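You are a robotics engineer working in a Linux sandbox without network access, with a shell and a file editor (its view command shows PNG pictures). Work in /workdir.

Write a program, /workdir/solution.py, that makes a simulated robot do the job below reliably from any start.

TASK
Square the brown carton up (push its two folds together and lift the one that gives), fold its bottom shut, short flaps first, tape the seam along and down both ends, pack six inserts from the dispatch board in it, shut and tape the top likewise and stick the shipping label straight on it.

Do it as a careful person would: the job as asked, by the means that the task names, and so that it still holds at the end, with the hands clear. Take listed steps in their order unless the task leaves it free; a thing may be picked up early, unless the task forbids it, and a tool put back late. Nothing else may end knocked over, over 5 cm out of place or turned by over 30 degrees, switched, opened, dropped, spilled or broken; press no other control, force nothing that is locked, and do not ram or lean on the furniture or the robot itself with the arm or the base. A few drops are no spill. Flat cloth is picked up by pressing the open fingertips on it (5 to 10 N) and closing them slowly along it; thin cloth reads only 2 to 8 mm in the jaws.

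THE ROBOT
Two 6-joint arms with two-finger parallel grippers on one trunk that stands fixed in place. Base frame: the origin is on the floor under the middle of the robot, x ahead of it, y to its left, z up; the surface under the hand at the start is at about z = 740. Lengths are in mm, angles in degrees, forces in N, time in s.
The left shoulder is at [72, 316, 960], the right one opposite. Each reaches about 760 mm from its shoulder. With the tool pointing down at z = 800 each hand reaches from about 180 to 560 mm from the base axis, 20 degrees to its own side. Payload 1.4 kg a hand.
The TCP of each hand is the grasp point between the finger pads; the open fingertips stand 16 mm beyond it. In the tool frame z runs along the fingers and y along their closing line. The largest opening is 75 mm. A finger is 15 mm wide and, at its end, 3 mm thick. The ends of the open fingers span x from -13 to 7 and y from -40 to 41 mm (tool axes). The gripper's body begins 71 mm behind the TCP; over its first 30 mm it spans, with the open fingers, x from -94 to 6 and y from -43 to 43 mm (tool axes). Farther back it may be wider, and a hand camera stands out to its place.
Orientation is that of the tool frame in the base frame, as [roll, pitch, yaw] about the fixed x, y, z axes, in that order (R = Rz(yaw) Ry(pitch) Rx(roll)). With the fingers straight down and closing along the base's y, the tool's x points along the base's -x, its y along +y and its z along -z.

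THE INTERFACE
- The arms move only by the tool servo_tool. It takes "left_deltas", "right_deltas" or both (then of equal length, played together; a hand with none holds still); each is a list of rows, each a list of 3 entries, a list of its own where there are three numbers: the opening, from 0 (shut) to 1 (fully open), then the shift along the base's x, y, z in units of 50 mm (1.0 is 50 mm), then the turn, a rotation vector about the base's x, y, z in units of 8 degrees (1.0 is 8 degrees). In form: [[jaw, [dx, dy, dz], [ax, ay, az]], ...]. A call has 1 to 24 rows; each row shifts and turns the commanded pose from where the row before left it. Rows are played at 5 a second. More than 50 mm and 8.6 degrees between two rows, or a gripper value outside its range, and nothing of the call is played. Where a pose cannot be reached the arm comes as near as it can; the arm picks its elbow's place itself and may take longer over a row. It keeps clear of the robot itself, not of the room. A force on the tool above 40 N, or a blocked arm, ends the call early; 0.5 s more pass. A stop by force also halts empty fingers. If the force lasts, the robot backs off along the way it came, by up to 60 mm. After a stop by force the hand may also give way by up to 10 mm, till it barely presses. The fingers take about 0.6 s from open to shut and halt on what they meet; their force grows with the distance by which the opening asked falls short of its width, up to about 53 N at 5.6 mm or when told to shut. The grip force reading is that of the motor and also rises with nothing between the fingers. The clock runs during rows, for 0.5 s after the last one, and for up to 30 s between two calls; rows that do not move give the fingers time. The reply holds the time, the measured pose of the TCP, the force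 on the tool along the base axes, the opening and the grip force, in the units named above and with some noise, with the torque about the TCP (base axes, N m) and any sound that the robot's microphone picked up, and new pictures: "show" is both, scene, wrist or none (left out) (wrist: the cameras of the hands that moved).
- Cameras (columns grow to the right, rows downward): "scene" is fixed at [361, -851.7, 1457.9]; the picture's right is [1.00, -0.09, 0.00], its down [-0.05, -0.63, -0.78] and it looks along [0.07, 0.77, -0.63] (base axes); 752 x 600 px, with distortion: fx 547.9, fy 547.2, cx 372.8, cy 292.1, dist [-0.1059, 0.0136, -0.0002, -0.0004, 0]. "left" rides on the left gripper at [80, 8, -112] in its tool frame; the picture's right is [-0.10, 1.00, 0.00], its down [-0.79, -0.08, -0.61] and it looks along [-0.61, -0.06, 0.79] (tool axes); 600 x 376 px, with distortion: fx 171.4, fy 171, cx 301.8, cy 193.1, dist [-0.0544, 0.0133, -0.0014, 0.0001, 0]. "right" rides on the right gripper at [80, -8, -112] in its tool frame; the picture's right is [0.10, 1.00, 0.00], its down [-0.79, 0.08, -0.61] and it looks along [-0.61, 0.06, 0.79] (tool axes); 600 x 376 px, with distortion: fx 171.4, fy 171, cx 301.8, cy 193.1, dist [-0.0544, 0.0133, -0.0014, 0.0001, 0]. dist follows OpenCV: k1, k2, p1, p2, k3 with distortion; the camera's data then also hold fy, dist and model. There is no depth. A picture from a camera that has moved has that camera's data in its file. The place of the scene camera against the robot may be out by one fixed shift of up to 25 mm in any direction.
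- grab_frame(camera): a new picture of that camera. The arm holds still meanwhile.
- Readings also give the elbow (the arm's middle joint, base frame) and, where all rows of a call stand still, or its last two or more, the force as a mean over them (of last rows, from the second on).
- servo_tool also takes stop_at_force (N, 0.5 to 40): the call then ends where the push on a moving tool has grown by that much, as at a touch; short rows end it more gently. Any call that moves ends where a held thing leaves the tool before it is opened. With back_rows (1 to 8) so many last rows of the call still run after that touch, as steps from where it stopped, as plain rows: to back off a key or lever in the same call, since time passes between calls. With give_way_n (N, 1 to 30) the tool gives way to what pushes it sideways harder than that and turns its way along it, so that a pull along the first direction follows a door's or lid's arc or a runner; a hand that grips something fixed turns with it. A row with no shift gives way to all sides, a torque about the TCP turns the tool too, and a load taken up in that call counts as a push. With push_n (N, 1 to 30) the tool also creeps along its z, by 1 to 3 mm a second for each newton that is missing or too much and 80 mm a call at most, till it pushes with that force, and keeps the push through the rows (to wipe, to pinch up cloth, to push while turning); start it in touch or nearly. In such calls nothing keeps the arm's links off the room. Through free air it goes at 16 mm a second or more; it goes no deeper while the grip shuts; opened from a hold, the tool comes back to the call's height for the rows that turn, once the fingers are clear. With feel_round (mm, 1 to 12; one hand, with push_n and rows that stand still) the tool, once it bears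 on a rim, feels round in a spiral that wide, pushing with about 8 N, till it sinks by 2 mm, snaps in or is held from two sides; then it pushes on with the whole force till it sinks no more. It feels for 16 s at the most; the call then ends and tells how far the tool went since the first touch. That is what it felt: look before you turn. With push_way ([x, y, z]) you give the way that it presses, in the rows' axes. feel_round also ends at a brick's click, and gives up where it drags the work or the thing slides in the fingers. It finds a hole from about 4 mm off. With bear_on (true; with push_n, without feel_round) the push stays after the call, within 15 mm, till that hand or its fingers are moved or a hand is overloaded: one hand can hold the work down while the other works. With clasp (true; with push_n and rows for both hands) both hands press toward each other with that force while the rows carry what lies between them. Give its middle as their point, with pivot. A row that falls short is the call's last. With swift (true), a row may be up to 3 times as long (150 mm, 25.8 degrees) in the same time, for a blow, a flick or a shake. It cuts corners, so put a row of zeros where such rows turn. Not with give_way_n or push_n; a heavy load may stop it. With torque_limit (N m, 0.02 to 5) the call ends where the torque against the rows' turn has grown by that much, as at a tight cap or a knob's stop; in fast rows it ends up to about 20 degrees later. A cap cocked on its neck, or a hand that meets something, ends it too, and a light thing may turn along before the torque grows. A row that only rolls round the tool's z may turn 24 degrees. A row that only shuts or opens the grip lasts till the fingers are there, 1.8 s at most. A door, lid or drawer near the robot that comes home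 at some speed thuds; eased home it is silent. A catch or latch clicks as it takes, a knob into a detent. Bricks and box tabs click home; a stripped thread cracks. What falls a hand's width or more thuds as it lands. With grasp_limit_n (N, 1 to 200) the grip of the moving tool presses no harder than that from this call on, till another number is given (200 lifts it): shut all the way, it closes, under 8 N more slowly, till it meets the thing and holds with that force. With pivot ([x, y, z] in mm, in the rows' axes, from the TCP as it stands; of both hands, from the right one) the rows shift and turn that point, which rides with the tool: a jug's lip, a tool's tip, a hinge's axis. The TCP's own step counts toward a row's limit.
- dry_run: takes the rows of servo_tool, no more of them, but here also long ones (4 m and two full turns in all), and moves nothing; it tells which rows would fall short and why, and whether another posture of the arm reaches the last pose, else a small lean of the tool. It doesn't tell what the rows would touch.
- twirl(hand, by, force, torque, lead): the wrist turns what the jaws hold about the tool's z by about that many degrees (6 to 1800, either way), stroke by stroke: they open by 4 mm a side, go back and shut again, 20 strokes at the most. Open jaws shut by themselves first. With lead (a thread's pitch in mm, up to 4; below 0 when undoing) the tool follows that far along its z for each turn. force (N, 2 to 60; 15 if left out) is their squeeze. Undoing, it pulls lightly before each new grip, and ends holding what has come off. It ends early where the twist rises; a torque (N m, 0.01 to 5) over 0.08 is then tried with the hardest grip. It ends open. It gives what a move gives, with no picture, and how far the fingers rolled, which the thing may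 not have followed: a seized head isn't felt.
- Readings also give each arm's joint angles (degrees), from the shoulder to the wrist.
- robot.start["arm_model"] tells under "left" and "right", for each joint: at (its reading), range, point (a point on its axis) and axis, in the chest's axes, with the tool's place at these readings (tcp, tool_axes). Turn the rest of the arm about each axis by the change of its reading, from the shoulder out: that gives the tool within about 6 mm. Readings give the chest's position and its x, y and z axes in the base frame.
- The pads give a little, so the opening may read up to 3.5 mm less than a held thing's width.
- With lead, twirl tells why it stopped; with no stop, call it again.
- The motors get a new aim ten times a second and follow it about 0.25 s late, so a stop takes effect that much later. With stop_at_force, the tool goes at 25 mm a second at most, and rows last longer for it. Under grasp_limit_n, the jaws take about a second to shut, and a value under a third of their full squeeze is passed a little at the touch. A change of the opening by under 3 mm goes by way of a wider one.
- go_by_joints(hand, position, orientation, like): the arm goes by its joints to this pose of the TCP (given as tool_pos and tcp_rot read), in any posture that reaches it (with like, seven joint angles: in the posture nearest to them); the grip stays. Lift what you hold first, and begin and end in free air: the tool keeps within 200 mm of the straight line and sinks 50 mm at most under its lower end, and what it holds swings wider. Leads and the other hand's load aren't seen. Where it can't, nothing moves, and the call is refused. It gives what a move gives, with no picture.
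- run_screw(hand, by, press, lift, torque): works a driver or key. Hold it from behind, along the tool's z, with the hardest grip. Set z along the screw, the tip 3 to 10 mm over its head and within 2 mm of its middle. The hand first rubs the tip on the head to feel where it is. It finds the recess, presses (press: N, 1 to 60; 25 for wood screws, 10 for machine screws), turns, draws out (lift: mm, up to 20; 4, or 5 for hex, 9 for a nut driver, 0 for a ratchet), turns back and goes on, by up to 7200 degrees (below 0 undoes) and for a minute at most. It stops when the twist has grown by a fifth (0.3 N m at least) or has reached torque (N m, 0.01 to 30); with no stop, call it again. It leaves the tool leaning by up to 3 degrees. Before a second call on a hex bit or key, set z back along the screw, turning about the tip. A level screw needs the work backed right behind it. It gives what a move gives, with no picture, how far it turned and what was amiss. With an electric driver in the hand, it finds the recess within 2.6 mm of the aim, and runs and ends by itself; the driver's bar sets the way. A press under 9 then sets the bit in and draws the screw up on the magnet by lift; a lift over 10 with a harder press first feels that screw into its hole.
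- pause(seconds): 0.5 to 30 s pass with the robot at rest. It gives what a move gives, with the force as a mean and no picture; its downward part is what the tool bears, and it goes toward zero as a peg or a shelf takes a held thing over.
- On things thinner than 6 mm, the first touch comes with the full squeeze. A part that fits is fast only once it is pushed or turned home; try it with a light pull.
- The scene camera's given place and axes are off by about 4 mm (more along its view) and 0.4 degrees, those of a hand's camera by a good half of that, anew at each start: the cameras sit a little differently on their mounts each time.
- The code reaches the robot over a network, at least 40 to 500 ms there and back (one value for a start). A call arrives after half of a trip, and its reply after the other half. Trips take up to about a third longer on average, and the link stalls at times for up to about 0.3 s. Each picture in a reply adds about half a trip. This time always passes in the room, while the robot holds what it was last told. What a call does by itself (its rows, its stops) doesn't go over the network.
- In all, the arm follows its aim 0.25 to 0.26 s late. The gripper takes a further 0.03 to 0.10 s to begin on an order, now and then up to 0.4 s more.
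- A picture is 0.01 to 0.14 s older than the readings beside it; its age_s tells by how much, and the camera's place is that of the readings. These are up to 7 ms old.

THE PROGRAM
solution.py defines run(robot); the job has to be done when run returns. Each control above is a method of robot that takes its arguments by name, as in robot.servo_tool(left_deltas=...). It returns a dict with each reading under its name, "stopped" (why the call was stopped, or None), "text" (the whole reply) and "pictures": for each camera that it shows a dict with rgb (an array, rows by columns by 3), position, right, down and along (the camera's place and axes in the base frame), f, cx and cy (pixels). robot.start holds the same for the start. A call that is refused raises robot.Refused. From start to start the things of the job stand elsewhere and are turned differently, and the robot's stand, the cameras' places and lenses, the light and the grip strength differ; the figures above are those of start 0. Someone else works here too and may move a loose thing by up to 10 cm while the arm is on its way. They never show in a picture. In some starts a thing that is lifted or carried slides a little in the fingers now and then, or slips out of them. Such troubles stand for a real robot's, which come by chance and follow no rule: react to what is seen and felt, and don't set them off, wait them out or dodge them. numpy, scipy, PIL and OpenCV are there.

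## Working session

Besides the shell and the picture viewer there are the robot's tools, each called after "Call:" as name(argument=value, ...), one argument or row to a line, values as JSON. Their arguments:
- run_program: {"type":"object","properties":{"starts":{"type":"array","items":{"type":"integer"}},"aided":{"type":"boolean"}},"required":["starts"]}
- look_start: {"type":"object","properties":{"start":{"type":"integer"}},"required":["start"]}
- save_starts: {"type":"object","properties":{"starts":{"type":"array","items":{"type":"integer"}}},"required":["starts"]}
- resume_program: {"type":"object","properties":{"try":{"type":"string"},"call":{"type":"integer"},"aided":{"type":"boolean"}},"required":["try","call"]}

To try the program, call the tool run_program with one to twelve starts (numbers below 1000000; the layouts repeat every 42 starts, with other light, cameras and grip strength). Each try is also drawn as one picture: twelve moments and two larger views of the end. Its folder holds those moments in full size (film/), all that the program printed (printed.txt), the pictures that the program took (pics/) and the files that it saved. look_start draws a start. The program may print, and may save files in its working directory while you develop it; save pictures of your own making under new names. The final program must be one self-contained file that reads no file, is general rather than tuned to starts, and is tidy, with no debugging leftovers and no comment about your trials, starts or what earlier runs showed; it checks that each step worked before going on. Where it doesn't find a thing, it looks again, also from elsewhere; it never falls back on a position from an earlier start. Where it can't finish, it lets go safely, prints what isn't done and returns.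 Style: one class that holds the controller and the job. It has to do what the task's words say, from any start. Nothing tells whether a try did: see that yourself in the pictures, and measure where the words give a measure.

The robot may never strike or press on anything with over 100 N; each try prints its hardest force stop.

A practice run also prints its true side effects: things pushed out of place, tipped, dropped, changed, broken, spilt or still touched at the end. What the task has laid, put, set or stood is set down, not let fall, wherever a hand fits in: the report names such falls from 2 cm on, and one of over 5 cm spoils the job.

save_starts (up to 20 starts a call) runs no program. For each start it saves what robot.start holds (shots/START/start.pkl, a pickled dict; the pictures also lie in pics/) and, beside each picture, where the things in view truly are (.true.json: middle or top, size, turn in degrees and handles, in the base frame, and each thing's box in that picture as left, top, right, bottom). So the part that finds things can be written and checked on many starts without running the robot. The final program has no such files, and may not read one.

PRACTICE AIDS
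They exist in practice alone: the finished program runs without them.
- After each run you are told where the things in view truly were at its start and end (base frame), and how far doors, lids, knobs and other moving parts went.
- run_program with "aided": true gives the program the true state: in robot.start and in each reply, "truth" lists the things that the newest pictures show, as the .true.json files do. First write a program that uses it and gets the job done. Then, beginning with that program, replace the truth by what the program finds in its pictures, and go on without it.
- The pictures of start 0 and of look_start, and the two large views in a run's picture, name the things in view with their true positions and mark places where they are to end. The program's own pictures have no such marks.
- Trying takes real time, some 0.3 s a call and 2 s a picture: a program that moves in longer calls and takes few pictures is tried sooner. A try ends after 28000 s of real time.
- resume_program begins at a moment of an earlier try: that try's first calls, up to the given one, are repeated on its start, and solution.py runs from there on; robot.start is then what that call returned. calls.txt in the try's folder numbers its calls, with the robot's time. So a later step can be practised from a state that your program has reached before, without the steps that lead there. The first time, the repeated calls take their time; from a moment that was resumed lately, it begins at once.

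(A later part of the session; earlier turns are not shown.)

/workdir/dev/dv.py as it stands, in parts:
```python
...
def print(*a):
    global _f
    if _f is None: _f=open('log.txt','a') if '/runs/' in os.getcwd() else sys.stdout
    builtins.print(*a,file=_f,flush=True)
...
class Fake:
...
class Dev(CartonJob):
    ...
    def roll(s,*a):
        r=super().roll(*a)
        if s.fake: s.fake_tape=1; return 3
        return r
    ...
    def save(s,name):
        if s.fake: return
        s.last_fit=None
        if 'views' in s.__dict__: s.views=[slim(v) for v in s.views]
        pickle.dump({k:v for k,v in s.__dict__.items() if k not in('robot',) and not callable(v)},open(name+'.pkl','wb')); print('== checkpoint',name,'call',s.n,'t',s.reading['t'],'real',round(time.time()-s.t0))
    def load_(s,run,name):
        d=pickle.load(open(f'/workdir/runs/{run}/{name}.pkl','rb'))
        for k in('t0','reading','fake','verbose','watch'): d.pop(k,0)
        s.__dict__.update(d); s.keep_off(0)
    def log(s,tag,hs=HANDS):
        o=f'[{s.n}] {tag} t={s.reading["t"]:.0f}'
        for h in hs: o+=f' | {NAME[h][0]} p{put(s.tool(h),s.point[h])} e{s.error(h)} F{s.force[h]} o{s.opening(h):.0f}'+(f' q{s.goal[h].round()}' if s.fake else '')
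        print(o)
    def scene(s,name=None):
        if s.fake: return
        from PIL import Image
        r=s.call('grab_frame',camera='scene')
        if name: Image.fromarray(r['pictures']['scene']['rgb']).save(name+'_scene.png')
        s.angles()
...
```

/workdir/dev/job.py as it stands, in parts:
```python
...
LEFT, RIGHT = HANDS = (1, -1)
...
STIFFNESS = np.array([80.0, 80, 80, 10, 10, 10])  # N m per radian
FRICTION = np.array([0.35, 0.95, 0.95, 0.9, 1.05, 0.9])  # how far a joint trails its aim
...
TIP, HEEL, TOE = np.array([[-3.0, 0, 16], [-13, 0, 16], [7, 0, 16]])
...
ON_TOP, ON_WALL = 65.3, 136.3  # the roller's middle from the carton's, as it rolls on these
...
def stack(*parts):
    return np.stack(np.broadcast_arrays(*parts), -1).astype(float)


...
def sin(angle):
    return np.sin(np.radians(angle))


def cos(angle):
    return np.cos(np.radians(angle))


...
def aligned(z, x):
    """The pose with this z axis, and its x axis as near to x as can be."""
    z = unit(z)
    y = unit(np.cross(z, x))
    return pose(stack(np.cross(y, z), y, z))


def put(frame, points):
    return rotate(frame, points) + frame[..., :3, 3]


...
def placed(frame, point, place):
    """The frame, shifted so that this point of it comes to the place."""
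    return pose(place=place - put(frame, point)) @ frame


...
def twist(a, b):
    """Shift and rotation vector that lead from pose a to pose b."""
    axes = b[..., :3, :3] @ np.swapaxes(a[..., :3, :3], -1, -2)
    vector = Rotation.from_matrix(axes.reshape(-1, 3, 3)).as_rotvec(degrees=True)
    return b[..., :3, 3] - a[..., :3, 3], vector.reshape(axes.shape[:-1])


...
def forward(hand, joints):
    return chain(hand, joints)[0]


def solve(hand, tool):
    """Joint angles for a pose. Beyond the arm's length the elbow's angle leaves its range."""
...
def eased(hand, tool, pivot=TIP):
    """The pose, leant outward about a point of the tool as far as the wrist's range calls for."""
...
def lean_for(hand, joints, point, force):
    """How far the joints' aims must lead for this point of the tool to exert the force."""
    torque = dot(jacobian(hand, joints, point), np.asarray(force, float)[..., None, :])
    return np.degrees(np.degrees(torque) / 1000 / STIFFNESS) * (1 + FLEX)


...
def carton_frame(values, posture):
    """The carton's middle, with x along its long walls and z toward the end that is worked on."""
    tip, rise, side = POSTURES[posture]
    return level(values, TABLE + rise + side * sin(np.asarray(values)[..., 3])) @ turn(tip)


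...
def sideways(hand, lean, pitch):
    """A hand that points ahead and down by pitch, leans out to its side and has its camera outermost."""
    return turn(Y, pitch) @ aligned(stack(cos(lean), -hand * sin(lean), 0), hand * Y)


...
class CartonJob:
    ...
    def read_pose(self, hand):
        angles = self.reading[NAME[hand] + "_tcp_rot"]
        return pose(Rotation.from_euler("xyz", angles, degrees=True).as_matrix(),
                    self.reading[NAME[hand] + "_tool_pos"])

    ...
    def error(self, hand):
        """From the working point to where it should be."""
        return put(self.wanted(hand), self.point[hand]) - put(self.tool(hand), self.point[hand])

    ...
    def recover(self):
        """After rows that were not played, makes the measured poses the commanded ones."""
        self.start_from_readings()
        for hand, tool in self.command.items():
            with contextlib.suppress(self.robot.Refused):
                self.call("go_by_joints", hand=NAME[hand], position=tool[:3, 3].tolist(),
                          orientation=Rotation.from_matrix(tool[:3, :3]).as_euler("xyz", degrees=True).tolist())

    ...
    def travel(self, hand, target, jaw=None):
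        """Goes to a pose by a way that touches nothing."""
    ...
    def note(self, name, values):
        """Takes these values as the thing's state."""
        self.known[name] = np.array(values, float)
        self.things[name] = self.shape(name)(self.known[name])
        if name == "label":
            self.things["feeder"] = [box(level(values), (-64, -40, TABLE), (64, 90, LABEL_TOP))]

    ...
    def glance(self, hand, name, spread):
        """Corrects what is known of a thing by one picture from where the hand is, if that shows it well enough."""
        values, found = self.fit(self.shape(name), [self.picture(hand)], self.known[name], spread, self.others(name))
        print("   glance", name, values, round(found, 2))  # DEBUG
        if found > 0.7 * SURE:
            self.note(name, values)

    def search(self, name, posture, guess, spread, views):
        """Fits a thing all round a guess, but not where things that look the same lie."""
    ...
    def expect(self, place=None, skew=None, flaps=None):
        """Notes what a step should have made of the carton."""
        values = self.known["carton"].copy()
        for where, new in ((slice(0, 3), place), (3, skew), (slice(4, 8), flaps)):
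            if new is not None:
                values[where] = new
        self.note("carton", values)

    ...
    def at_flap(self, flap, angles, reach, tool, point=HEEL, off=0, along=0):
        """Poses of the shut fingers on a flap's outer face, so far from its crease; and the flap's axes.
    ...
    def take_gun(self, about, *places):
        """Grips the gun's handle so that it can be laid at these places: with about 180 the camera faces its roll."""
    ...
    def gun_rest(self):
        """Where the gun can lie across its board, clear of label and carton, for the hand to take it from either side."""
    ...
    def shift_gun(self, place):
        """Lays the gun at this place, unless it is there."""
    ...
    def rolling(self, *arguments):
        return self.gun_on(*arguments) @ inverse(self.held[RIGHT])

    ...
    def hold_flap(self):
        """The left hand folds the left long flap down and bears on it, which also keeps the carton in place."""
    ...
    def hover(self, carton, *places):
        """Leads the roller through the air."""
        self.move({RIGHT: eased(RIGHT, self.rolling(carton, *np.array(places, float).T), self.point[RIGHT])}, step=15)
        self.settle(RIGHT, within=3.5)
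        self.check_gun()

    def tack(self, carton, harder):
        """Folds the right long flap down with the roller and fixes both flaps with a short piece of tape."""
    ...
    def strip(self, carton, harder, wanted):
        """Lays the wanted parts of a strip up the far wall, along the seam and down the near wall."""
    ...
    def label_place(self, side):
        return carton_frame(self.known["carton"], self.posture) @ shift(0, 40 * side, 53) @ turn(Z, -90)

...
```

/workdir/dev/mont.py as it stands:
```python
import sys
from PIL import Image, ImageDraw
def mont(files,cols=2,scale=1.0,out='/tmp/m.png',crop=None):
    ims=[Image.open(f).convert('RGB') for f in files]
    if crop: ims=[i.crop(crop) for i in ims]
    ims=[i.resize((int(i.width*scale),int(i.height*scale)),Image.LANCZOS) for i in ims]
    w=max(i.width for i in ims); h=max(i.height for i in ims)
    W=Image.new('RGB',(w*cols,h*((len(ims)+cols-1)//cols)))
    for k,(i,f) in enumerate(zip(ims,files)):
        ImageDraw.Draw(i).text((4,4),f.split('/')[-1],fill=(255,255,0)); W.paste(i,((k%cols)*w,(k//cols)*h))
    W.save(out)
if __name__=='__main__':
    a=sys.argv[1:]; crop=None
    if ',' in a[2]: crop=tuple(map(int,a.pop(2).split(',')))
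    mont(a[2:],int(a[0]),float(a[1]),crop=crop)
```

```bash
cd /workdir; cat > solution.py <<'E'
import sys; sys.path.insert(0,'/workdir/dev')
from dv import *
@guarded
def run(c):
    c.load_('065_start96','s04'); c.recover()
    c.shift_gun(c.gun_rest()); c.take_gun(180); c.hold_flap(); c.log('held')
    c.glance(LEFT, "carton", (8, 8, 3, 2, 25, 0, 0, 0, 0, 0, 0, 0))
    carton = carton_frame(c.known["carton"], c.posture)
    c.tack(carton,0); c.expect(flaps=np.full(4, 90))
    c.strip(carton,0,[True,False,False]) if False else None
    c.travel(RIGHT, eased(RIGHT, c.rolling(carton, -160, ON_TOP + 10, 85), c.point[RIGHT]))
    c.hover(carton, (-155, 10, 92), (-ON_WALL - 10, 10, 92))
    c.roll(carton, 6 * X, -ON_WALL, np.array([10, 10, 21, 32]), 92)
    c.hover(carton, (-ON_WALL - 10, 55, 90), (-130, ON_TOP + 12, 82), (-110, ON_TOP + 8, 76))
    c.save('pre')
    mv=c.move; C=carton[:3,:3]
    def move(*a,**k):
        mv(*a,**k); c.scene(f'w{c.n:04}')
        print('    L err',(c.error(LEFT)@C),'Lft',np.array(c.reading['left_ft_force'])@C,'Rft',np.array(c.reading['right_ft_force'])@C,'lagR',[round(np.linalg.norm(x)) for x in twist(c.read_pose(RIGHT),c.command[RIGHT])])
    c.move=move
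    along = np.r_[-110, np.linspace(-110, 110, 9)]
    print(c.roll(carton, -9 * Z, along, ON_TOP, 61 - along * 15 / 110))
E
```

```text
(no output)
```

Call:
resume_program(
  try="065_start96",
  call=244,
  aided=true,
)

```text
start 96: the program ran to its end; ended at 681 s after 92 calls; force stops 0; side effects: pk carton is still touched; pk carton left is still touched; pk carton back bottom is still touched; pk gun is still touched; picture: runs/066_start96/film.png
truly, at the start (base frame, mm): brown carton middle [385.0, -15.0, 742.0], turned -90.0 degrees; insert middle [409.0, 187.0, 765.0], turned -150.0 degrees; brown carton inside top [340.0, -15.0, 828.0], turned -90.0 degrees; insert middle [383.0, 406.0, 765.0], turned -150.0 degrees; insert middle [481.0, 227.0, 765.0], turned -152.0 degrees; insert middle [432.0, 316.0, 765.0], turned -151.0 degrees; insert middle [311.0, 366.0, 765.0], turned -153.0 degrees; insert middle [360.0, 277.0, 765.0], turned -149.0 degrees; shipping label middle [440.0, -535.0, 823.0], turned -90.0 degrees; brown carton left bottom flap middle [295.0, 20.0, 749.0], turned to 0.0 degrees (shut 90.0, open 0.0); brown carton front bottom flap middle [291.0, -15.0, 742.0], turned to 0.0 degrees (shut 90.0, open 0.0); dispatch board middle [394.0, 300.0, 744.0], turned -151.0 degrees; brown carton left wall middle [385.0, 20.0, 749.0], turned to 2.0 degrees (shut 90.0, open 0.0); brown carton back bottom flap middle [291.0, -185.0, 752.0], turned to 0.0 degrees (shut 90.0, open 0.0); brown carton left top flap middle [475.0, 20.0, 749.0], turned to 0.0 degrees (shut 90.0, open 0.0); brown carton back wall middle [385.0, -185.0, 752.0], turned to 178.0 degrees (shut 90.0, open 0.0)
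truly, at the end (base frame, mm): brown carton middle [258.0, -33.0, 876.0], turned -36.0 degrees; brown carton inside top [309.0, 37.0, 921.0], turned -36.0 degrees; insert middle [383.0, 406.0, 765.0], turned -150.0 degrees; insert middle [481.0, 227.0, 765.0], turned -152.0 degrees; insert middle [432.0, 316.0, 765.0], turned -151.0 degrees; insert middle [311.0, 366.0, 765.0], turned -153.0 degrees; insert middle [360.0, 277.0, 765.0], turned -149.0 degrees; shipping label middle [440.0, -535.0, 823.0], turned -90.0 degrees; brown carton right bottom flap middle [376.0, -10.0, 923.0], turned to 90.0 degrees (shut 90.0, open 0.0); brown carton back bottom flap middle [340.0, 68.0, 927.0], turned to 90.3 degrees (shut 90.0, open 0.0); blue tape gun middle [280.0, 45.0, 1083.0], turned -28.0 degrees; brown carton right wall middle [410.0, -37.0, 876.0], turned to 87.7 degrees (shut 90.0, open 0.0); brown carton back wall middle [365.0, 103.0, 876.0], turned to 92.3 degrees (shut 90.0, open 0.0); brown carton front bottom flap middle [283.0, 2.0, 927.0], turned to 89.6 degrees (shut 90.0, open 0.0); brown carton left bottom flap middle [247.0, 80.0, 923.0], turned to 90.0 degrees (shut 90.0, open 0.0); brown carton right top flap middle [410.0, -37.0, 786.0], turned to -0.0 degrees (shut 90.0, open 0.0)
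truly, parts that move: brown carton left bottom flap turns from 90 (shut) to 0 (open) degrees: 0 at the start, 0 to 153.7 on the way, 90 at the end; brown carton front bottom flap turns from 90 (shut) to 0 (open) degrees: 0 at the start, -0.8 to 90.3 on the way, 89.6 at the end; brown carton left wall turns from 90 (shut) to 0 (open) degrees: 2 at the start, 2 to 135 on the way, 87.8 at the end; brown carton back bottom flap turns from 90 (shut) to 0 (open) degrees: 0 at the start, 0 to 90.3 on the way, 90.3 at the end; brown carton left top flap turns from 90 (shut) to 0 (open) degrees: 0 at the start, 0 to 0.8 on the way, 0.7 at the end; brown carton back wall turns from 90 (shut) to 0 (open) degrees: 178 at the start, 45 to 178 on the way, 92.3 at the end; brown carton right bottom flap turns from 90 (shut) to 0 (open) degrees: -0 at the start, -0 to 161.3 on the way, 90 at the end; brown carton right wall turns from 90 (shut) to 0 (open) degrees: 2 at the start, 2 to 135 on the way, 87.7 at the end
```

```bash
cd /workdir; J=0 bash dev/lg 190 | tail -52
```

```text
# 066_start96
 choose take the tape gun [20 0] 1.04
 look gun [405.3 -392.4 2.9] 0.5
 look gun [304.1 -455.7 -90.5] 0.51
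 choose take the tape gun [10 180] 1.02
 look gun [308.1 -457.1 -90] 0.44
 in hand [1.5 0.4 0] 0.49 [1.5 0 0.4]
 choose hold the flap [60 42 12] 0.97
 look carton [445.8 -37.7 153.4 87.1 48.3 92.6 58.3 91.9 0 0 0 0] 0.47
[276] want[-84 587 -0] read[-82 587 -2] true[-207 539 -79] a12 o22 [443.5 -40.6 876 -209] bB=53 fB=48
[277] held t=606 | l p[415.1 25.4 929.1] e[-0.5 0.3 8.4] o0 | r p[256.1 -598.9 875.4] e[1.9 -0.7 1.5] o22
 glance carton [447.3 -40 153.3 87.2 49 92.6 90 91.9 0 0 0 0] 0.47
 in hand [-0.3 -1.8 -1.5] 0.46 [-1.2 0 3.2]
 [285] ! ['heard: rip']
 [289] ! ['heard: rip']
 [290] ! ['heard: rip']
 [291] ! ['heard: rip']
 [293] ! ['heard: snap']
 in hand [0.1 0.2 0.1] 0.44 [0.1 0 -0.1]
 in hand [0 0.3 0.2] 0.44 [0.2 0 -0.3]
 [303] ! ['heard: rip']
 [306] ! ['heard: rip']
 in hand [0.2 -1.5 -0.1] 0.38 [0.1 0 -1.2]
== checkpoint pre call 312 t 659.0 real 179
[314] want[-110 -0 65] read[-109 4 69] true[-134 -14 75] a75 o22 [423 -31.6 876 149.9] bB=90 fB=90
 L err [0.2 -1.5 8.4] Lft [-0.6 0.4 12.5] Rft [-0.8 0.4 -1.6] lagR [32, 9]
[316] want[-110 -0 65] read[-109 33 14] true[-133 23 16] a79 o22 [423 -31.6 876 149.9] bB=90 fB=90
 L err [0.1 -1.6 8.4] Lft [0.8 0.1 13.2] Rft [-3 0.6 -1.8] lagR [13, 4]
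[318] want[-110 -0 65] read[-108 29 13] true[-134 15 17] a78 o22 [423 -31.6 876 149.9] bB=90 fB=90
 L err [0.1 -1.7 8.4] Lft [0.1 -0.2 11.6] Rft [1.2 2.9 -4.9] lagR [35, 7]
 [319] ! ['heard: rip']
[320] want[-82 -0 65] read[-112 7 37] true[-134 -11 43] a69 o22 [423 -31.6 876 149.9] bB=90 fB=90
 L err [0.2 -1.7 8.4] Lft [-0.4 -0.1 12] Rft [-7.1 -2.3 -1.5] lagR [47, 7]
[322] want[-55 -0 65] read[-66 2 38] true[-135 -19 41] a66 o22 [382 -3.1 876 147.4] bB=90 fB=90
 L err [0.1 -1.9 8.2] Lft [-1.3 0.3 11.4] Rft [-5.2 -1.6 -1.6] lagR [39, 6]
[324] want[-27 -0 65] read[-24 4 35] true[-136 -17 38] a65 o22 [347.5 20.9 876 145.8] bB=90 fB=90
 L err [-0 -1.9 8.2] Lft [0 -0.7 11] Rft [-5.8 -2.2 -0.9] lagR [37, 7]
[326] want[0 -0 65] read[0 6 39] true[-135 -18 42] a61 o22 [328.6 33.4 876 144.3] bB=90 fB=90
 L err [-0 -1.9 8.2] Lft [0.5 -0.1 12.5] Rft [-6.3 -2.5 -1.1] lagR [38, 7]
[328] want[28 -0 65] read[12 14 42] true[-133 -7 44] a55 o22 [321.1 38.4 876 143.8] bB=90 fB=90
 L err [-0.1 -1.9 8.4] Lft [-1.1 -0 10.9] Rft [-8.4 -2.3 -1] lagR [47, 10]
[330] want[55 -0 65] read[16 32 43] true[-133 12 45] a47 o22 [321.1 38.4 876 143.8] bB=90 fB=90
 L err [-0.1 -1.9 8.4] Lft [-0 0.2 12.6] Rft [-12.3 -2.1 -2.2] lagR [66, 16]
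 [331] ! ['heard: rip']
[332] want[83 -0 65] read[121 -25 62] true[-8 -37 62] a54 o22 [321.1 38.4 876 143.8] bB=90 fB=90
 L err [-0.1 -1.9 8.5] Lft [0.2 0.8 13.4] Rft [3.4 -2.4 0.5] lagR [10, 5]
[334] want[110 -0 65] read[157 -34 63] true[14 -33 62] a51 o22 [321.1 38.4 876 -218.2] bB=90 fB=90
 L err [-0.1 -1.9 8.5] Lft [-1.3 -0.4 13.3] Rft [0.5 -0.8 2.3] lagR [14, 3]
[336] want[110 -0 65] read[116 -9 67] true[-33 -7 71] a45 o22 [321.1 38.4 876 143.8] bB=90 fB=90
 L err [-0.1 -1.9 8.5] Lft [-0.7 0.3 13.1] Rft [0.4 -2.6 -2.7] lagR [32, 6]
2
```

```bash
cd /workdir; cat > dev/f <<'E'
# start checkpoint lines width run
sed -n "/checkpoint $2/,\$p" /workdir/runs/${5:-065}_start$1/log.txt | sed 's/  */ /g; s/\[ /[/g; s/ \]/]/g; s/\. / /g; s/\.\]/]/g; s/; the commanded pose is now the measured one//; s/ 0 0 0 0\]/]/' | grep -Ev '^ *(File|self\.|~|\^|super|raise|return|Trying|in hand)' | awk '{ if ($0 ~ /heard: (rip|snap|snap, rip).\]$/) {gsub(/.*heard: |.\]/,""); printf " %s", $0} else printf "\n%s", substr($0,1,'${4:-165}') }' | head -$3; echo
E
bash dev/f 85 s08 22 130; bash dev/f 91 s04 20 130; bash dev/f 101 s04 22 130
```

```text
== checkpoint s08 call 673 t 1300.2 real 2961
 choose take the tape gun [10 180] 1.04
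 look gun [395.4 -392.3 -85.8] 0.45
 choose hold the flap [60 46 12] 1.02
 look carton [495 -34.4 151.7 92.3 47.6 87.9 50.2 88 90 90 90 90] 0.46
[687] want[-113 505 83] read[-115 503 79] true[-207 461 4] a11 F[0 0 0] o22 None bT=47 fT=53
 glance carton [495.9 -33.9 152 91.3 44.8 88 90 88 90 90 90 90] 0.44
 red ........................... [1 1 1 2 2 2 2 2 2 3 26 17 18 22 19 11 9 7 9 2 2 2 2 2 2 2 2 1]
 red ........................... [2 2 2 3 3 4 3 3 3 4 25 19 20 28 22 12 9 8 10 4 4 4 3 3 3 3 2 2]
 glance carton [495.6 -33.7 152 90.9 52.7 88 90 88 90 90 90 90] 0.35
 red ........................... [2 2 2 3 3 3 3 3 3 5 27 19 21 26 21 11 9 7 8 3 3 3 3 3 3 3 2 2]
 red ........................... [2 2 2 3 3 3 3 3 4 5 27 18 23 26 21 12 10 7 8 4 4 4 4 3 3 3 3 2]
 glance carton [495.2 -33.9 152.1 91.1 53.2 88 90 88 90 90 90 90] 0.35
 red ........................... [2 2 3 3 3 3 3 3 4 5 26 18 23 24 21 12 9 7 7 4 4 4 4 3 4 3 3 2] rip
 [745] ! ['heard: rip', 'stopped in row 2 (right hand): the arm was blocked']
 [746] ! ['stopped in row 3 (right hand): the arm was blocked']
 [747] ! ['stopped in row 3 (right hand): the arm was blocked']
FAIL tape the top tape:1926>tape:1613>tack:1569>roll:1911>roll:1551 the arm was stopped: stopped in row 3 (right hand): the arm wa
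[747] at t=1413 | l p[464.7 35.3 851.3] e[0 0 0] F[0 0 0] o0 | r p[509.9 -37.4 856.5] e[0 0 0] F[0 0 0] o22
[748] want[-15 -4 63] read[-15 -4 63] true[-17 8 64] a70 F[0 0 0] o22 [495.9 -29.7 792 151.7] bB=90 bT=90 fT=90 snap
 choose hold the flap [35 42 12] 0.68


== checkpoint s04 call 234 t 502.0 real 1189
 choose take the tape gun [20 0] 1.03
 look gun [467.6 -320.6 -1.4] 0.52
 look gun [361.6 -377.8 -94.7] 0.67
 choose take the tape gun [10 180] 1.05
 look gun [360.8 -378.9 -94.3] 0.52
 choose hold the flap [60 46 12] 1.02
 look carton [438.3 -41.1 154.4 87.9 48.5 86.9 52 90.4] 0.58
[265] want[-81 489 -1] read[-83 488 -2] true[-218 453 -80] a12 F[0 0 0] o22 [436.8 -39.9 876 -207.9] bB=53 fB=47
 glance carton [435.8 -43.3 154.4 88.9 46.4 88 90 90.4] 0.46
 red .............####.......... [1 2 1 2 2 2 2 3 3 2 23 23 25 24 24 28 29 31 9 2 2 3 3 3 3 3 3 2]
 red ............#.##........... [1 2 2 2 1 2 2 2 3 2 24 24 28 25 26 30 30 33 10 3 3 3 3 3 3 3 2 2] rip rip snap
 rips [2 0 0]
 glance carton [442.7 -46.5 154 90.4 90 90 90 90] 0.55
 red ............#.##........... [1 1 1 1 1 1 1 1 1 2 23 22 27 23 22 23 24 28 6 2 1 2 2 2 2 2 2 2]
 red ............#.............. [1 1 1 1 1 1 1 1 1 1 22 23 26 22 22 24 24 28 6 2 2 2 2 2 2 2 2 2]
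 glance carton [442.9 -46.6 154 90.5 90 90 90 90] 0.55
 red .............#............. [1 1 1 1 1 1 1 1 1 1 23 23 26 26 23 25 26 27 8 2 2 2 2 2 2 2 2 2] rip
 [326] ! ['stopped in row 5 (right hand): the arm was blocked']


== checkpoint s04 call 269 t 651.5 real 1440
 choose take the tape gun [20 0] 1.05
 look gun [490.7 -389.7 -2.9] 0.52
 look gun [378.6 -442.3 -94.6] 0.63
 choose take the tape gun [10 180] 1.04
 look gun [380.2 -444.3 -94.2] 0.54
 choose hold the flap [60 46 12] 1.02
 look carton [440.9 -47.7 153.7 87.4 49.3 87.4 50.8 90] 0.51
[305] want[-127 531 0] read[-126 530 -4] true[-262 501 -82] a11 F[0 0 0] o22 [442.2 -43.5 876 -208.6] bB=54 fB=48
 glance carton [439.8 -48.4 153.9 88.6 47.2 88 90 90] 0.45
 red ..............#.#.......... [1 1 1 1 2 3 3 3 3 3 21 24 30 30 27 32 30 31 11 3 3 3 3 3 3 3 3 2]
 [309] ! ['stopped in row 24 (right hand): the arm was blocked']
FAIL tape the bottom tape:1926>tape:1613>tack:1565>travel:588>follow:437 the arm was stopped: stopped in row 24 (right hand): the 
[309] at t=747 | l p[409.9 18.5 934.3] e[0 0 0] F[0 0 0] o0 | r p[482.9 -236.3 955.1] e[0 0 0] F[0 0 0] o22
[310] want[-121 150 78] read[-121 150 78] true[-111 171 64] a65 F[0 0 0] o22 [442.2 -44 876 153.6] bB=87 fB=48
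 choose hold the flap [10 46 12] 1.02
 look carton [441.3 -46.5 154.2 89.2 48.9 89.1 90 91.8] 0.43
[317] want[66 389 -6] read[62 397 -1] true[114 473 66] a147 F[0 0 0] o22 [442.7 -46 876 153.7] bB=54 fB=48
 glance carton [443.7 -44.1 154.1 88.5 49.5 89.1 90 91.8] 0.46
 red ........................... [1 1 1 1 1 2 3 3 3 3 31 29 29 29 28 29 31 28 4 3 3 3 3 3 3 3 3 2]
 red ........................... [2 2 3 2 3 4 4 4 4 4 31 30 29 31 31 29 31 29 5 5 5 5 4 4 5 5 4 3]
```

```bash
cd /workdir; bash dev/f 87 s03 32 150;  bash dev/f 88 s03 30 150
```

```text
== checkpoint s03 call 182 t 426.8 real 1033
 look carton [396.8 -36.1 90.1 89.2 2.1 -0.4 1.7 0.5] 0.48
 true [397.8 -36.5 876 89.9] bW=91 lW=89 rW=89 tilt 90
 choose drag 1 [0 35 50 180] 1.04
 look carton [418.5 -27.1 90.3 86.7 3.2 5.2 2.9 -0.9] 0.48
 true [419.9 -27.7 876 89.9] bW=94 lW=86 rW=86 tilt 90
 choose fold a short flap [88] 1.04
 choose fold a short flap [88] 1.02
 look carton [420.6 -28.1 90.3 88.4 2.2 89 0.9 89.2] 0.49
 true [421.9 -27.3 876 90.4] bW=92 lB=88 lW=88 rB=88 rW=88 tilt 90
 choose tape the carton [430 -30 155] 1.04
 choose drag 1 [0 35 50 180] 1.04
 look carton [434.5 -27.9 155.3 87 1.7 88.3 1.4 90] 0.49
 true [431.4 -28.4 876 -207.5] bW=92 lB=88 lW=88 rB=88 tilt 90
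 choose fold a long flap [58 45] 1.02
 choose fold a long flap [58 55] 1.03
 look carton [436.1 -32.9 153 89.5 -1.4 83.3 50.2 93.8] 0.5
 true [436.8 -34.5 876 -209.2] bB=47 bT=2 bW=92 fT=2 lB=90 lW=88 tilt 90
 choose tape the carton [430 -30 155] 1.04
 choose hold the flap [60 42 12] 0.72
 look carton [439.7 -37.2 152.7 89.2 2.3 84.3 43.5 94.1] 0.5
 true [436.8 -34.5 876 -209.2] bB=47 bT=2 bW=92 lB=90 lW=88 rB=90 tilt 90
 choose fold a long flap [58 55] 1.05
 look carton [457.7 -17.9 161.3 86.8 43.6 87.4 56 88.6] 0.5
 true [456.5 -19.2 876 -200.9] bB=53 bT=6 bW=92 lB=90 lW=88 rB=90 tilt 90
 choose tape the carton [430 -30 155] 1.04
 choose drag 1 [0 0 20 180] 0.34
 look carton [458 -18.3 161 87.1 48.8 88.2 57.8 91.9] 0.47
 true [456.5 -16.7 876 -201] bB=53 bW=92 lB=90 lW=88 rB=90 tilt 90
 choose drag 1 [0 0 20 180] 0.16
 look carton [467.9 -13.7 160.6 86.3 50.4 87.3 54.8 89.5] 0.52


== checkpoint s03 call 146 t 349.2 real 908
 look carton [423 -40 89 93.9 0.9 -1.1 -0.8 2.6] 0.47
 true [424.2 -36.5 876 89.5] bW=90 lW=90 rW=90 tilt 90
 choose fold a short flap [88] 1.04
 choose fold a short flap [88] 1.03
 look carton [427.8 -36.3 89.4 94 0.5 85.6 0.4 88.3] 0.41
 true [426.2 -37.1 876 89.1] bW=90 lB=88 lW=90 rB=90 rW=90 tilt 90
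 choose tape the carton [460 -30 155] 1.03
 choose drag 1 [0 35 50 180] 1.05
 look carton [468.4 -30.1 155.2 89 -2.1 86.2 3.3 91.1] 0.43
 true [464.2 -29.4 876 -207] bW=92 lB=88 lW=88 rB=90 tilt 90
 choose fold a long flap [45 45] 0.99
 choose fold a long flap [58 55] 1.04
 look carton [471.6 -31.7 155.7 88 -3.3 78.2 58 81.7] 0.41
 true [468.7 -36.9 876 154.5] bB=47 bW=92 fT=2 lB=88 lW=88 rW=88 tilt 90
 choose tape the carton [460 -30 155] 1.03
 choose hold the flap [60 42 12] 0.96
 look carton [469.8 -40.9 154.5 88.6 0 80.3 47.2 81.1] 0.48
 true [468.2 -36.9 876 -207.2] bB=47 bW=92 fT=2 lB=88 lW=88 rB=90 tilt 90
 choose hold the flap [60 42 12] 0.76
 look carton [467.4 -42.3 154.3 89.3 -0.4 81.3 47.2 81.3] 0.5
 true [468.2 -36.9 876 -207.2] bB=47 bW=92 fT=2 lB=88 lW=88 rB=90 tilt 90
 choose fold a long flap [58 55] 1.05
 look carton [490.8 -13.4 161.3 88.1 40.5 76.8 57.2 90.7] 0.39
 look wide carton on flaps [491 -16.4 158.8 88.7 39.4 85.8 54.4 89.2] 0.4
 true [487.3 -18.1 876 -200.7] bB=53 bT=6 bW=92 lB=90 lW=88 rB=90 tilt 90
 choose tape the carton [460 -30 155] 1.03
 choose drag 1 [0 35 20 180] 0.68
 look carton [492.4 -10.7 161.6 86.8 43.7 86.1 56.7 91] 0.39
```

```bash
cd /workdir; python3 dev/mont.py 2 0.85 runs/065_start101/fail0309_scene.png runs/065_start122/fail0788_scene.png runs/065_start122/fail0056_scene.png runs/065_start88/fail0268_scene.png; bash dev/f 122 s07 16 170; head -22 runs/065_start122/log.txt | cut -c1-150 | grep -E "found|offsets"
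```

```text
== checkpoint s07 call 751 t 1706.9 real 3429
 look carton [397.2 -47.1 88.6 92 3 4.3 -0.3 -1.6 90 90 90 90] 0.39
 true [393.1 -49.2 793 88.4] bT=4 bW=92 lW=88 rW=88 tilt 90
 choose drag -1 [0 0 -20 0] 1.03
 look carton [419.4 -49.7 89.6 91.4 4 2 2 3.1 90 90 90 90] 0.4
 true [417.1 -48.5 793 89.8] bT=4 bW=92 lW=88 rW=88 tilt 90
 choose fold a short flap [88] 1.05
 choose fold a short flap [88] 1.04
 [786] ! ['stopped in row 2 (right hand): the force on the tool passed its limit at 40 N (the readings are from after the stop)']
 [787] ! ['stopped in row 2 (right hand): the force on the tool passed its limit at 42 N (the readings are from after the stop)']
 [788] ! ['stopped in row 2 (right hand): the force on the tool passed its limit at 43 N (the readings are from after the stop)']
FAIL fold its top shut fold_shut:1365>fold_short_flaps:1249>track:482>move:1976>move:461 the arm was stopped: stopped in row 2 (right hand): the force on the tool passed 
[788] at t=1776 | l p[420.1 78.5 870.4] e[0 0 0] F[0 0 0] o0 | r p[431 -176.2 885.7] e[0 0 0] F[0 0 0] o0
 true [417.1 -48.5 792 89.8] bT=4 lB=90 lT=2 lW=88 rT=2 rW=88 tilt 90
 look carton [418.1 -50 89.7 92.1 5.8 2.4 2.9 0.1 90 90 90 90] 0.45

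offsets {1: array([-0.7,  0.5, -0.1,  3.9, -0.3,  1.9]), -1: array([ 1.1,  0.4,  0.4,  1.5,  1.8, -2.4])}
   found table edge [165.3   0.   -2.4] 0.27
offsets {1: array([-0.8,  0.7, -0.2,  4. , -0.4,  1.9]), -1: array([ 1.1,  0.4,  0.3,  1.6,  1.8, -2.5])}
   found table edge [164.5   0.   -2.3] 0.28
offsets {1: array([-0.7,  0.8, -0.2,  4. , -0.3,  2. ]), -1: array([ 1.1,  0.3,  0.4,  1.7,  1.8, -2.4])}
   found table edge [173.5   0.   -0.3] 0.27
offsets {1: array([-0.8,  0.7, -0.1,  3.7, -0.3,  1.8]), -1: array([ 1.2,  0.5,  0.3,  1.5,  1.8, -2.2])}
   found table edge [164.4   0.   -2.6] 0.31
   found leaflet [ 601.4 -128.8   10.7] 0.51
```

View /tmp/m.png

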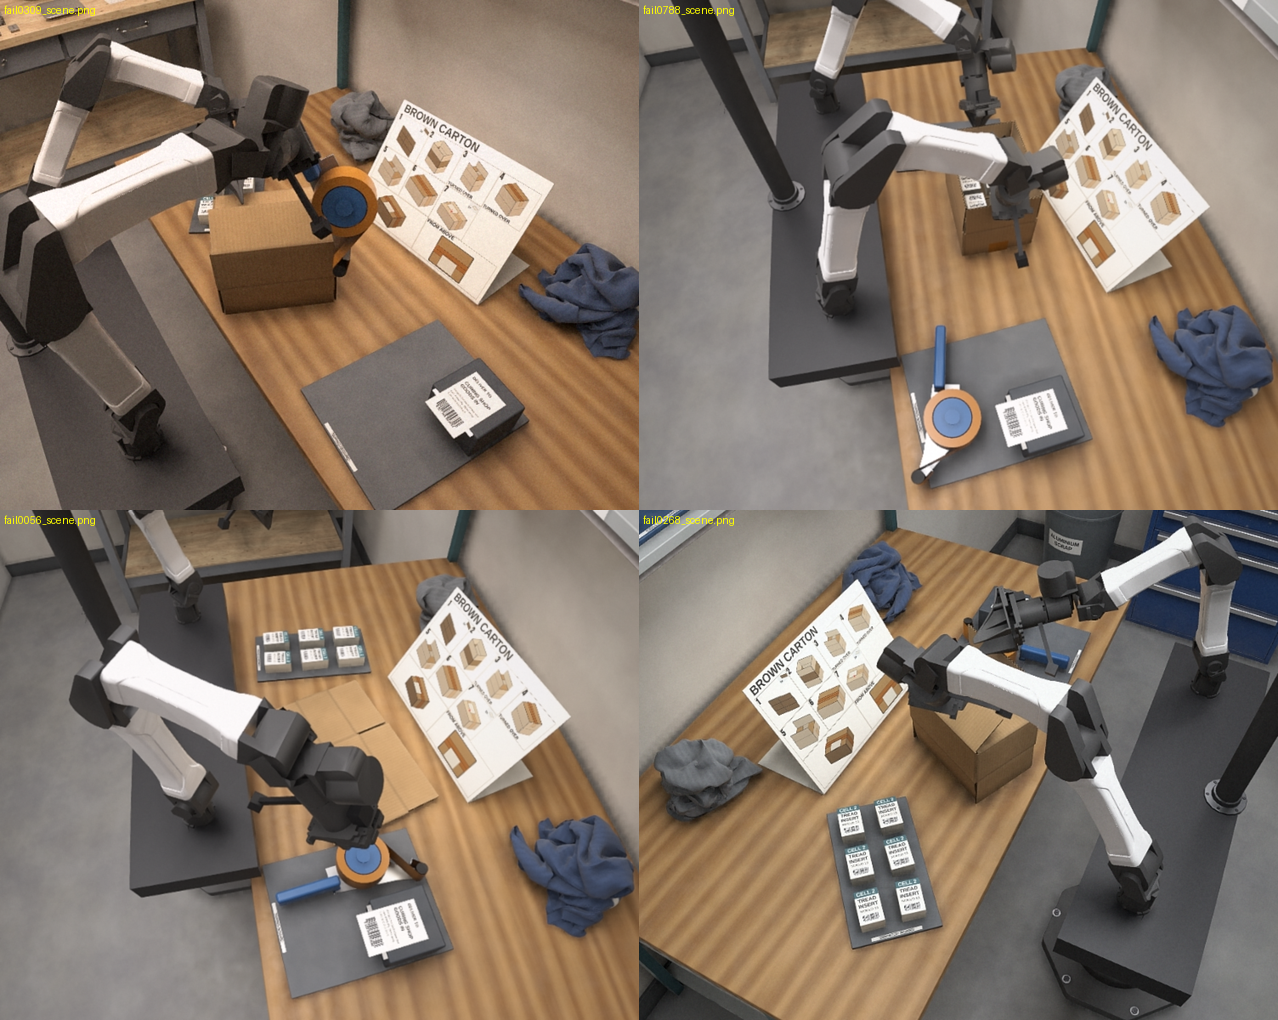

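```bash
cd /workdir; bash dev/f 88 s03 40 200 | tail -10; bash dev/f 87 s03 60 200 | grep -B4 -A2 -m1 "blocked" | tail -8;  bash dev/f 92 s04 30 130 | tail -22; bash dev/f 85 s09 30 130
```

```text
 choose drag 1 [0 0 20 180] 0.31
 look carton [498.4 1.9 161.9 86.4 44.1 84.6 55.6 90.8] 0.41
 true [494 1.4 876 -201.1] bB=53 bW=92 lB=88 lW=88 rB=90 tilt 90
 choose drag 1 [0 0 20 180] 0.3
 look carton [499.2 3.1 163.6 85 51.5 87.1 57.8 99] 0.4
 true [494 2.4 876 -201.1] bB=53 bW=92 lB=88 lW=88 rB=90 tilt 90
 choose drag -1 [2 0 -38 0] 0.17
 [268] ! ['stopped in row 3 (right hand): the arm was blocked (hand on something outside)']
FAIL fold its bottom shut fold_shut:1375>bring:1354>drag:1270>approach:597>settle:476 the arm was stopped: stopped in row 3 (right hand): the arm was blocked (hand on something outside)

 choose drag 1 [0 0 20 180] 0.16
 look carton [467.9 -13.7 160.6 86.3 50.4 87.3 54.8 89.5] 0.52
 true [464.1 -12.3 876 -202] bB=52 bT=7 bW=92 lB=88 lW=88 rB=89 tilt 90
 choose drag -1 [2 0 -38 0] 0.17
 [308] ! ['stopped in row 3 (right hand): the arm was blocked (hand on something outside)']
FAIL fold its bottom shut fold_shut:1375>bring:1354>drag:1270>approach:597>settle:476 the arm was stopped: stopped in row 3 (right hand): the arm was blocked (hand on something outside)
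[308] at t=640 | l p[426.4 93.4 1007.2] e[0 0 0] F[0 0 0] o0 | r p[496.6 -14.6 1034.8] e[0 0 0] F[0 0 0] o53
[253] want[-199 519 -3] read[-195 521 -11] true[-319 478 -89] a12 F[0 0 0] o22 [430.8 -35.6 876 -208.5] bB=53 fB=48
 glance carton [430.2 -36.6 153.8 88.9 48.7 90.3 90 90.3] 0.43
 red ........................... [1 1 1 1 1 2 2 3 3 2 27 30 29 33 31 31 29 30 6 3 2 2 3 3 3 3 2 2] rip rip
 red ............#.............. [2 2 2 2 3 4 3 4 4 3 24 29 26 28 33 29 28 30 7 4 4 4 4 4 4 4 3 3]
 glance carton [429.8 -37 153.9 88.2 54.4 90.3 90 90.3] 0.51
 red ..........#.#.............. [2 2 3 2 3 4 3 4 4 4 25 29 26 30 33 29 30 30 7 4 4 4 4 4 4 4 3 3] rip rip
 red ........................... [2 2 3 3 3 4 4 4 4 4 24 31 30 27 32 28 30 29 7 5 4 4 4 4 4 4 3 3]
 glance carton [429.8 -37.4 153.9 88.5 54.8 90.3 90 90.3] 0.5
 red ..........#................ [2 3 3 3 3 4 4 4 4 4 24 31 30 28 32 28 28 30 8 5 4 4 4 4 4 4 3 3] rip rip rip rip snap
 red ......##############....... [4 4 4 4 5 4 1 0 0 0 0 0 0 0 0 0 0 0 0 4 4 4 4 4 5 5 5 5] rip rip rip snap rip snap, rip
 [342] ! ['heard: rip, snap']
 rips [3 3 0]
 glance carton [431.8 -32.2 150.9 88.2 90 90 90 90] 0.07
 red ....#..#..#................# [4 9 1 1 1 1 1 1 1 1 1 1 0 1 1 1 1 2 4 6 5 6 5 2 0 0 0 1]
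 red ....##.#..#................# [5 9 1 1 1 1 1 1 1 1 1 1 0 1 1 1 1 2 4 6 5 5 5 2 0 1 0 1]
 rips [3 3 0]
 glance carton [432.1 -45.2 153.2 88.9 90 90 90 90] 0.04
 red ###.##.##.##..#....#.##.... [4 9 1 1 1 1 1 1 2 1 1 1 1 1 1 1 1 1 1 1 1 3 4 5 1 0 1 0]
 red .#..##.#..##..#....#.#..... [4 9 2 1 1 1 1 1 2 1 1 1 1 1 1 1 1 1 1 1 1 3 5 5 1 0 1 0]
 [408] ! ['heard: thud']
 [409] ! ['stopped in row 2 (right hand): the held thing left the tool']


== checkpoint s09 call 882 t 1618.0 real 3750
 choose take the tape gun [20 0] 1.05
 look gun [392.5 -391.7 -85.5] 0.52
 look gun [491.2 -326.9 6.6] 0.54
Done: put the tape gun back
== checkpoint s10 call 903 t 1659.5 real 3818
 look carton [495.8 -30.8 152 91.5 90 90 90 90 90 90 90 90] 0.41
 true [495.9 -29.7 792 151.7] bT=90 bW=92 fT=90 lT=90 lW=88 rT=90 rW=88 tilt 90
 choose clasp the carton [25 55 0 -30] 0.52
 choose clasp the carton [55 70 0 30] 1.02
 look carton [457.2 -34.9 132 93.5 90 90 90 90 90 90 90 90] 0.37
 look wide carton upright [457.7 -36.1 132.5 93.1 90 90 90 90 90 90 90 90] 0.37
 true [460 -34.1 792 132.4] bT=90 bW=92 fT=90 lT=90 lW=88 rT=90 rW=88 tilt 90
 choose take and lay the label [-42 38 1 40 45] 1.03
 look label [544.7 -461.8 -86] 0.69
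 pale 1.0
 pale 0.32
Done: take the label
== checkpoint s11 call 931 t 1719.8 real 3878
 look carton [458 -31.5 132.7 93.1 90 90 90 90 90 90 90 90] 0.38
 true [460 -34.1 792 132.4] bT=90 bW=92 fT=90 lT=90 lW=88 rT=90 rW=88 tilt 90
 choose press the label [75 0] 1.03
 [942] ! ['stopped in row 3 (left hand): the force on the tool passed its limit at 40 N (the readings are from after the stop)']
 [949] ! ['stopped in row 3 (left hand): the force on the tool passed its limit at 40 N (the readings are from after the stop)']
 [950] ! ['stopped in row 3 (left hand): the force on the tool passed its limit at 40 N (the readings are from after the stop)']
Done: stick it on
== checkpoint s12 call 959 t 1785.2 real 3978
 look carton [458.9 -32.9 132.5 93.1 90 90 90 90 90 90 90 90] 0.44
 true [460 -33.6 792 132.5] bB=90 bT=90 bW=92 fT=90 lT=90 lW=88 rT=90 rW=88 tilt 90
```

```bash
cd /workdir; cat > /tmp/t3.py <<'E'
import glob,re,numpy as np
from collections import defaultdict
np.set_printoptions(precision=0,suppress=True)
for d in sorted(glob.glob('runs/0*_start*/log.txt')):
    out=defaultdict(list)
    for l in open(d):
        m=re.search(r'want\[(.*?)\] read\[(.*?)\] true\[(.*?)\] a(-?\d+)',l)
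        if m:
            w,r,t=(np.array(m[i].split(),float) for i in (1,2,3))
            if abs(r[1])<60 and abs(r[0])<180 and abs(t-r).max()<30:
                k='far' if r[0]<-125 else 'near' if r[0]>125 else 'top'
                out[k].append(t-r)
    if out: print(d[5:-8],{k:(len(v),np.median(v,0).tolist()) for k,v in out.items()})
E
python3 /tmp/t3.py | cut -c1-200; for d in runs/060_start{42,43,45,48,49,50} runs/065_start{122,85,86,91,92,96,101}; do echo -n "$d "; grep -E "^ *red|checkpoint s0[48]" $d/log.txt | awk '/checkpoint/{printf "| "; next} {n=gsub("#","#"); printf "%d ", n}' | cut -c1-110; echo; done
```

```text
042_start21 {'top': (9, [4.0, 17.0, 3.0])}
043_start21 {'top': (24, [-3.5, -5.0, 2.0]), 'far': (5, [3.0, -1.0, 3.0]), 'near': (8, [5.5, -0.5, 1.0])}
049_start21 {'near': (2, [6.5, 16.5, 1.5])}
058_start21 {'top': (1, [5.0, 0.0, 2.0])}
065_start101 {'near': (1, [27.0, 15.0, -6.0])}
065_start85 {'top': (1, [-2.0, 12.0, 1.0])}
065_start86 {'top': (1, [2.0, 9.0, 0.0])}
065_start91 {'top': (1, [6.0, 10.0, 5.0])}
066_start96 {'top': (4, [-24.5, -16.0, 5.0])}
runs/060_start42 | 1 14 28 

runs/060_start43 | 0 15 27 | 0 14 25 25 26 

runs/060_start45 | 1 16 25 

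runs/060_start48 | 0 0 0 0 0 14 25 | 0 5 28 28 28 

runs/060_start49 | 0 13 28 

runs/060_start50 | 1 1 2 0 0 13 25 27 27 28 

runs/065_start122 | 2 13 26 27 24 25 25 25 | 

runs/065_start85 | 0 10 28 28 28 | 0 0 0 0 0 6 6 11 11 28 28 28 

runs/065_start86 | 1 13 4 4 3 3 3 3 3 3 3 3 3 3 19 19 

runs/065_start91 | 4 3 3 1 1 6 6 12 12 14 14 14 14 13 13 

runs/065_start92 | 0 1 2 0 1 14 4 5 13 9 

runs/065_start96 | 1 13 7 8 8 7 8 7 7 7 7 7 7 7 8 17 17 

runs/065_start101 | 2 0 0 0 0 0 0 0 0 1 3 1 0 3 1 1 6 1 1 1 2 
```

```bash
cd /workdir; cat > /tmp/t4.py <<'E'
import sys,glob; sys.path.insert(0,'/workdir/dev')
from dv import *
def mk(run,s):
    c=Dev(Fake(0)); c.load_(run,s); return c
def amp(h,q):
    T=forward(h,q); J=np.array([np.r_[twist(T,forward(h,q+0.01*e))[0]/1000,np.radians(twist(T,forward(h,q+0.01*e))[1])]/np.radians(0.01) for e in np.eye(6)])
    A=np.linalg.inv(J)[:3]  # wrench from torques
    return np.linalg.norm(A*np.radians(FRICTION)*STIFFNESS,axis=0)
c=mk('065_start85','s11')
place=c.label_place(c.label_hold[1]); along=np.r_[20,36,51,5,-10,-24,-38,-51]
T=eased(LEFT,placed(place@aligned(stack(0,-cos(75),-sin(75)),Y),TOE,put(place,stack(0,along,0))),TOE)
for t in T: q=solve(LEFT,t); print(q.round(),amp(LEFT,q),lean_for(LEFT,q,TIP,-7*Z))
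c=mk('065_start122','s07'); c.note('carton',np.r_[419.4,-49.7,89.6,91.4,4,2,2,3.1,90,90,90,90])
for a in (3,17,30,44,57):
    T=c.at_flap(3,np.array([a]),66,sideways(RIGHT,np.interp(a,(0,40,90),(50,42,38)),88))[0][0]; q=solve(RIGHT,T); print(a,put(T,HEEL),q.round(),amp(RIGHT,q))
E
python3 /tmp/t4.py; sed -n '780,790p' runs/065_start122/calls.txt; sed -n '936,952p' runs/065_start85/calls.txt | tr '\n' ';'
```

```text
[44. 52. 55. 58. 89. -3.] [ 1.   7.6 14.6  0.9  0.1  0.3] [ 0.   2.5  1.5  1.2  0.  -0. ]
[44. 47. 64. 54. 89. -3.] [ 1.   6.6 12.2  0.8  0.1  0.3] [ 0.   2.4  1.4  1.2  0.  -0. ]
[44. 43. 71. 51. 89. -3.] [ 1.   6.  10.8  0.7  0.1  0.3] [ 0.   2.4  1.4  1.2  0.  -0. ]
[45. 58. 45. 62. 89. -3.] [ 1.   9.7 19.1  1.2  0.1  0.3] [ 0.   2.6  1.5  1.2  0.  -0. ]
[45. 47. 66. 41. 89. -3.] [ 1.   6.4 11.7  0.8  0.2  0.3] [0.  2.7 1.7 3.2 0.  0. ]
[45. 49. 62. 41. 89. -3.] [ 1.   6.7 12.5  0.8  0.2  0.3] [0.  2.7 1.7 3.5 0.  0. ]
[45. 54. 54. 45. 89. -3.] [ 0.9  7.7 14.8  1.   0.2  0.3] [0.  2.8 1.7 3.5 0.  0. ]
[45. 58. 45. 49. 89. -3.] [ 0.9  9.6 18.8  1.2  0.2  0.3] [0.  2.9 1.7 3.5 0.  0. ]
3 [ 418.6 -170.2  906. ] [  2.  20. 104.  52.  41. -86.] [1.4 5.1 7.5 0.8 0.  0.7]
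17 [ 418.3 -154.3  903.7] [  6.  19. 104.  48.  44. -81.] [1.4 5.1 7.4 0.8 0.1 0.6]
30 [ 418.1 -140.4  898.2] [  9.  19. 105.  45.  47. -77.] [1.4 5.1 7.3 0.8 0.1 0.6]
44 [ 417.8 -127.3  888.9] [ 12.  19. 105.  42.  50. -74.] [1.4 5.1 7.3 0.7 0.1 0.6]
57 [ 417.7 -117.4  877.6] [ 14.  21. 106.  39.  51. -71.] [1.3 5.1 7.2 0.7 0.1 0.5]
780 1764.8 s servo_tool
781 1765.8 s servo_tool
782 1767.1 s servo_tool
783 1768.5 s servo_tool
784 1769.7 s servo_tool
785 1771.1 s servo_tool
786 1772.6 s servo_tool
787 1774.2 s servo_tool
788 1775.9 s servo_tool
789 1776.3 s grab_frame
790 1779.2 s servo_tool
936 1737.3 s servo_tool;937 1740.0 s servo_tool;938 1741.3 s servo_tool;939 1744.8 s servo_tool;940 1748.7 s servo_tool;941 1750.3 s servo_tool;942 1751.5 s servo_tool;943 1753.6 s servo_tool;944 1755.3 s servo_tool;945 1757.8 s servo_tool;946 1759.4 s servo_tool;947 1762.3 s servo_tool;948 1764.2 s servo_tool;949 1765.4 s servo_tool;950 1766.5 s servo_tool;951 1769.0 s servo_tool;952 1770.8 s servo_tool;
```

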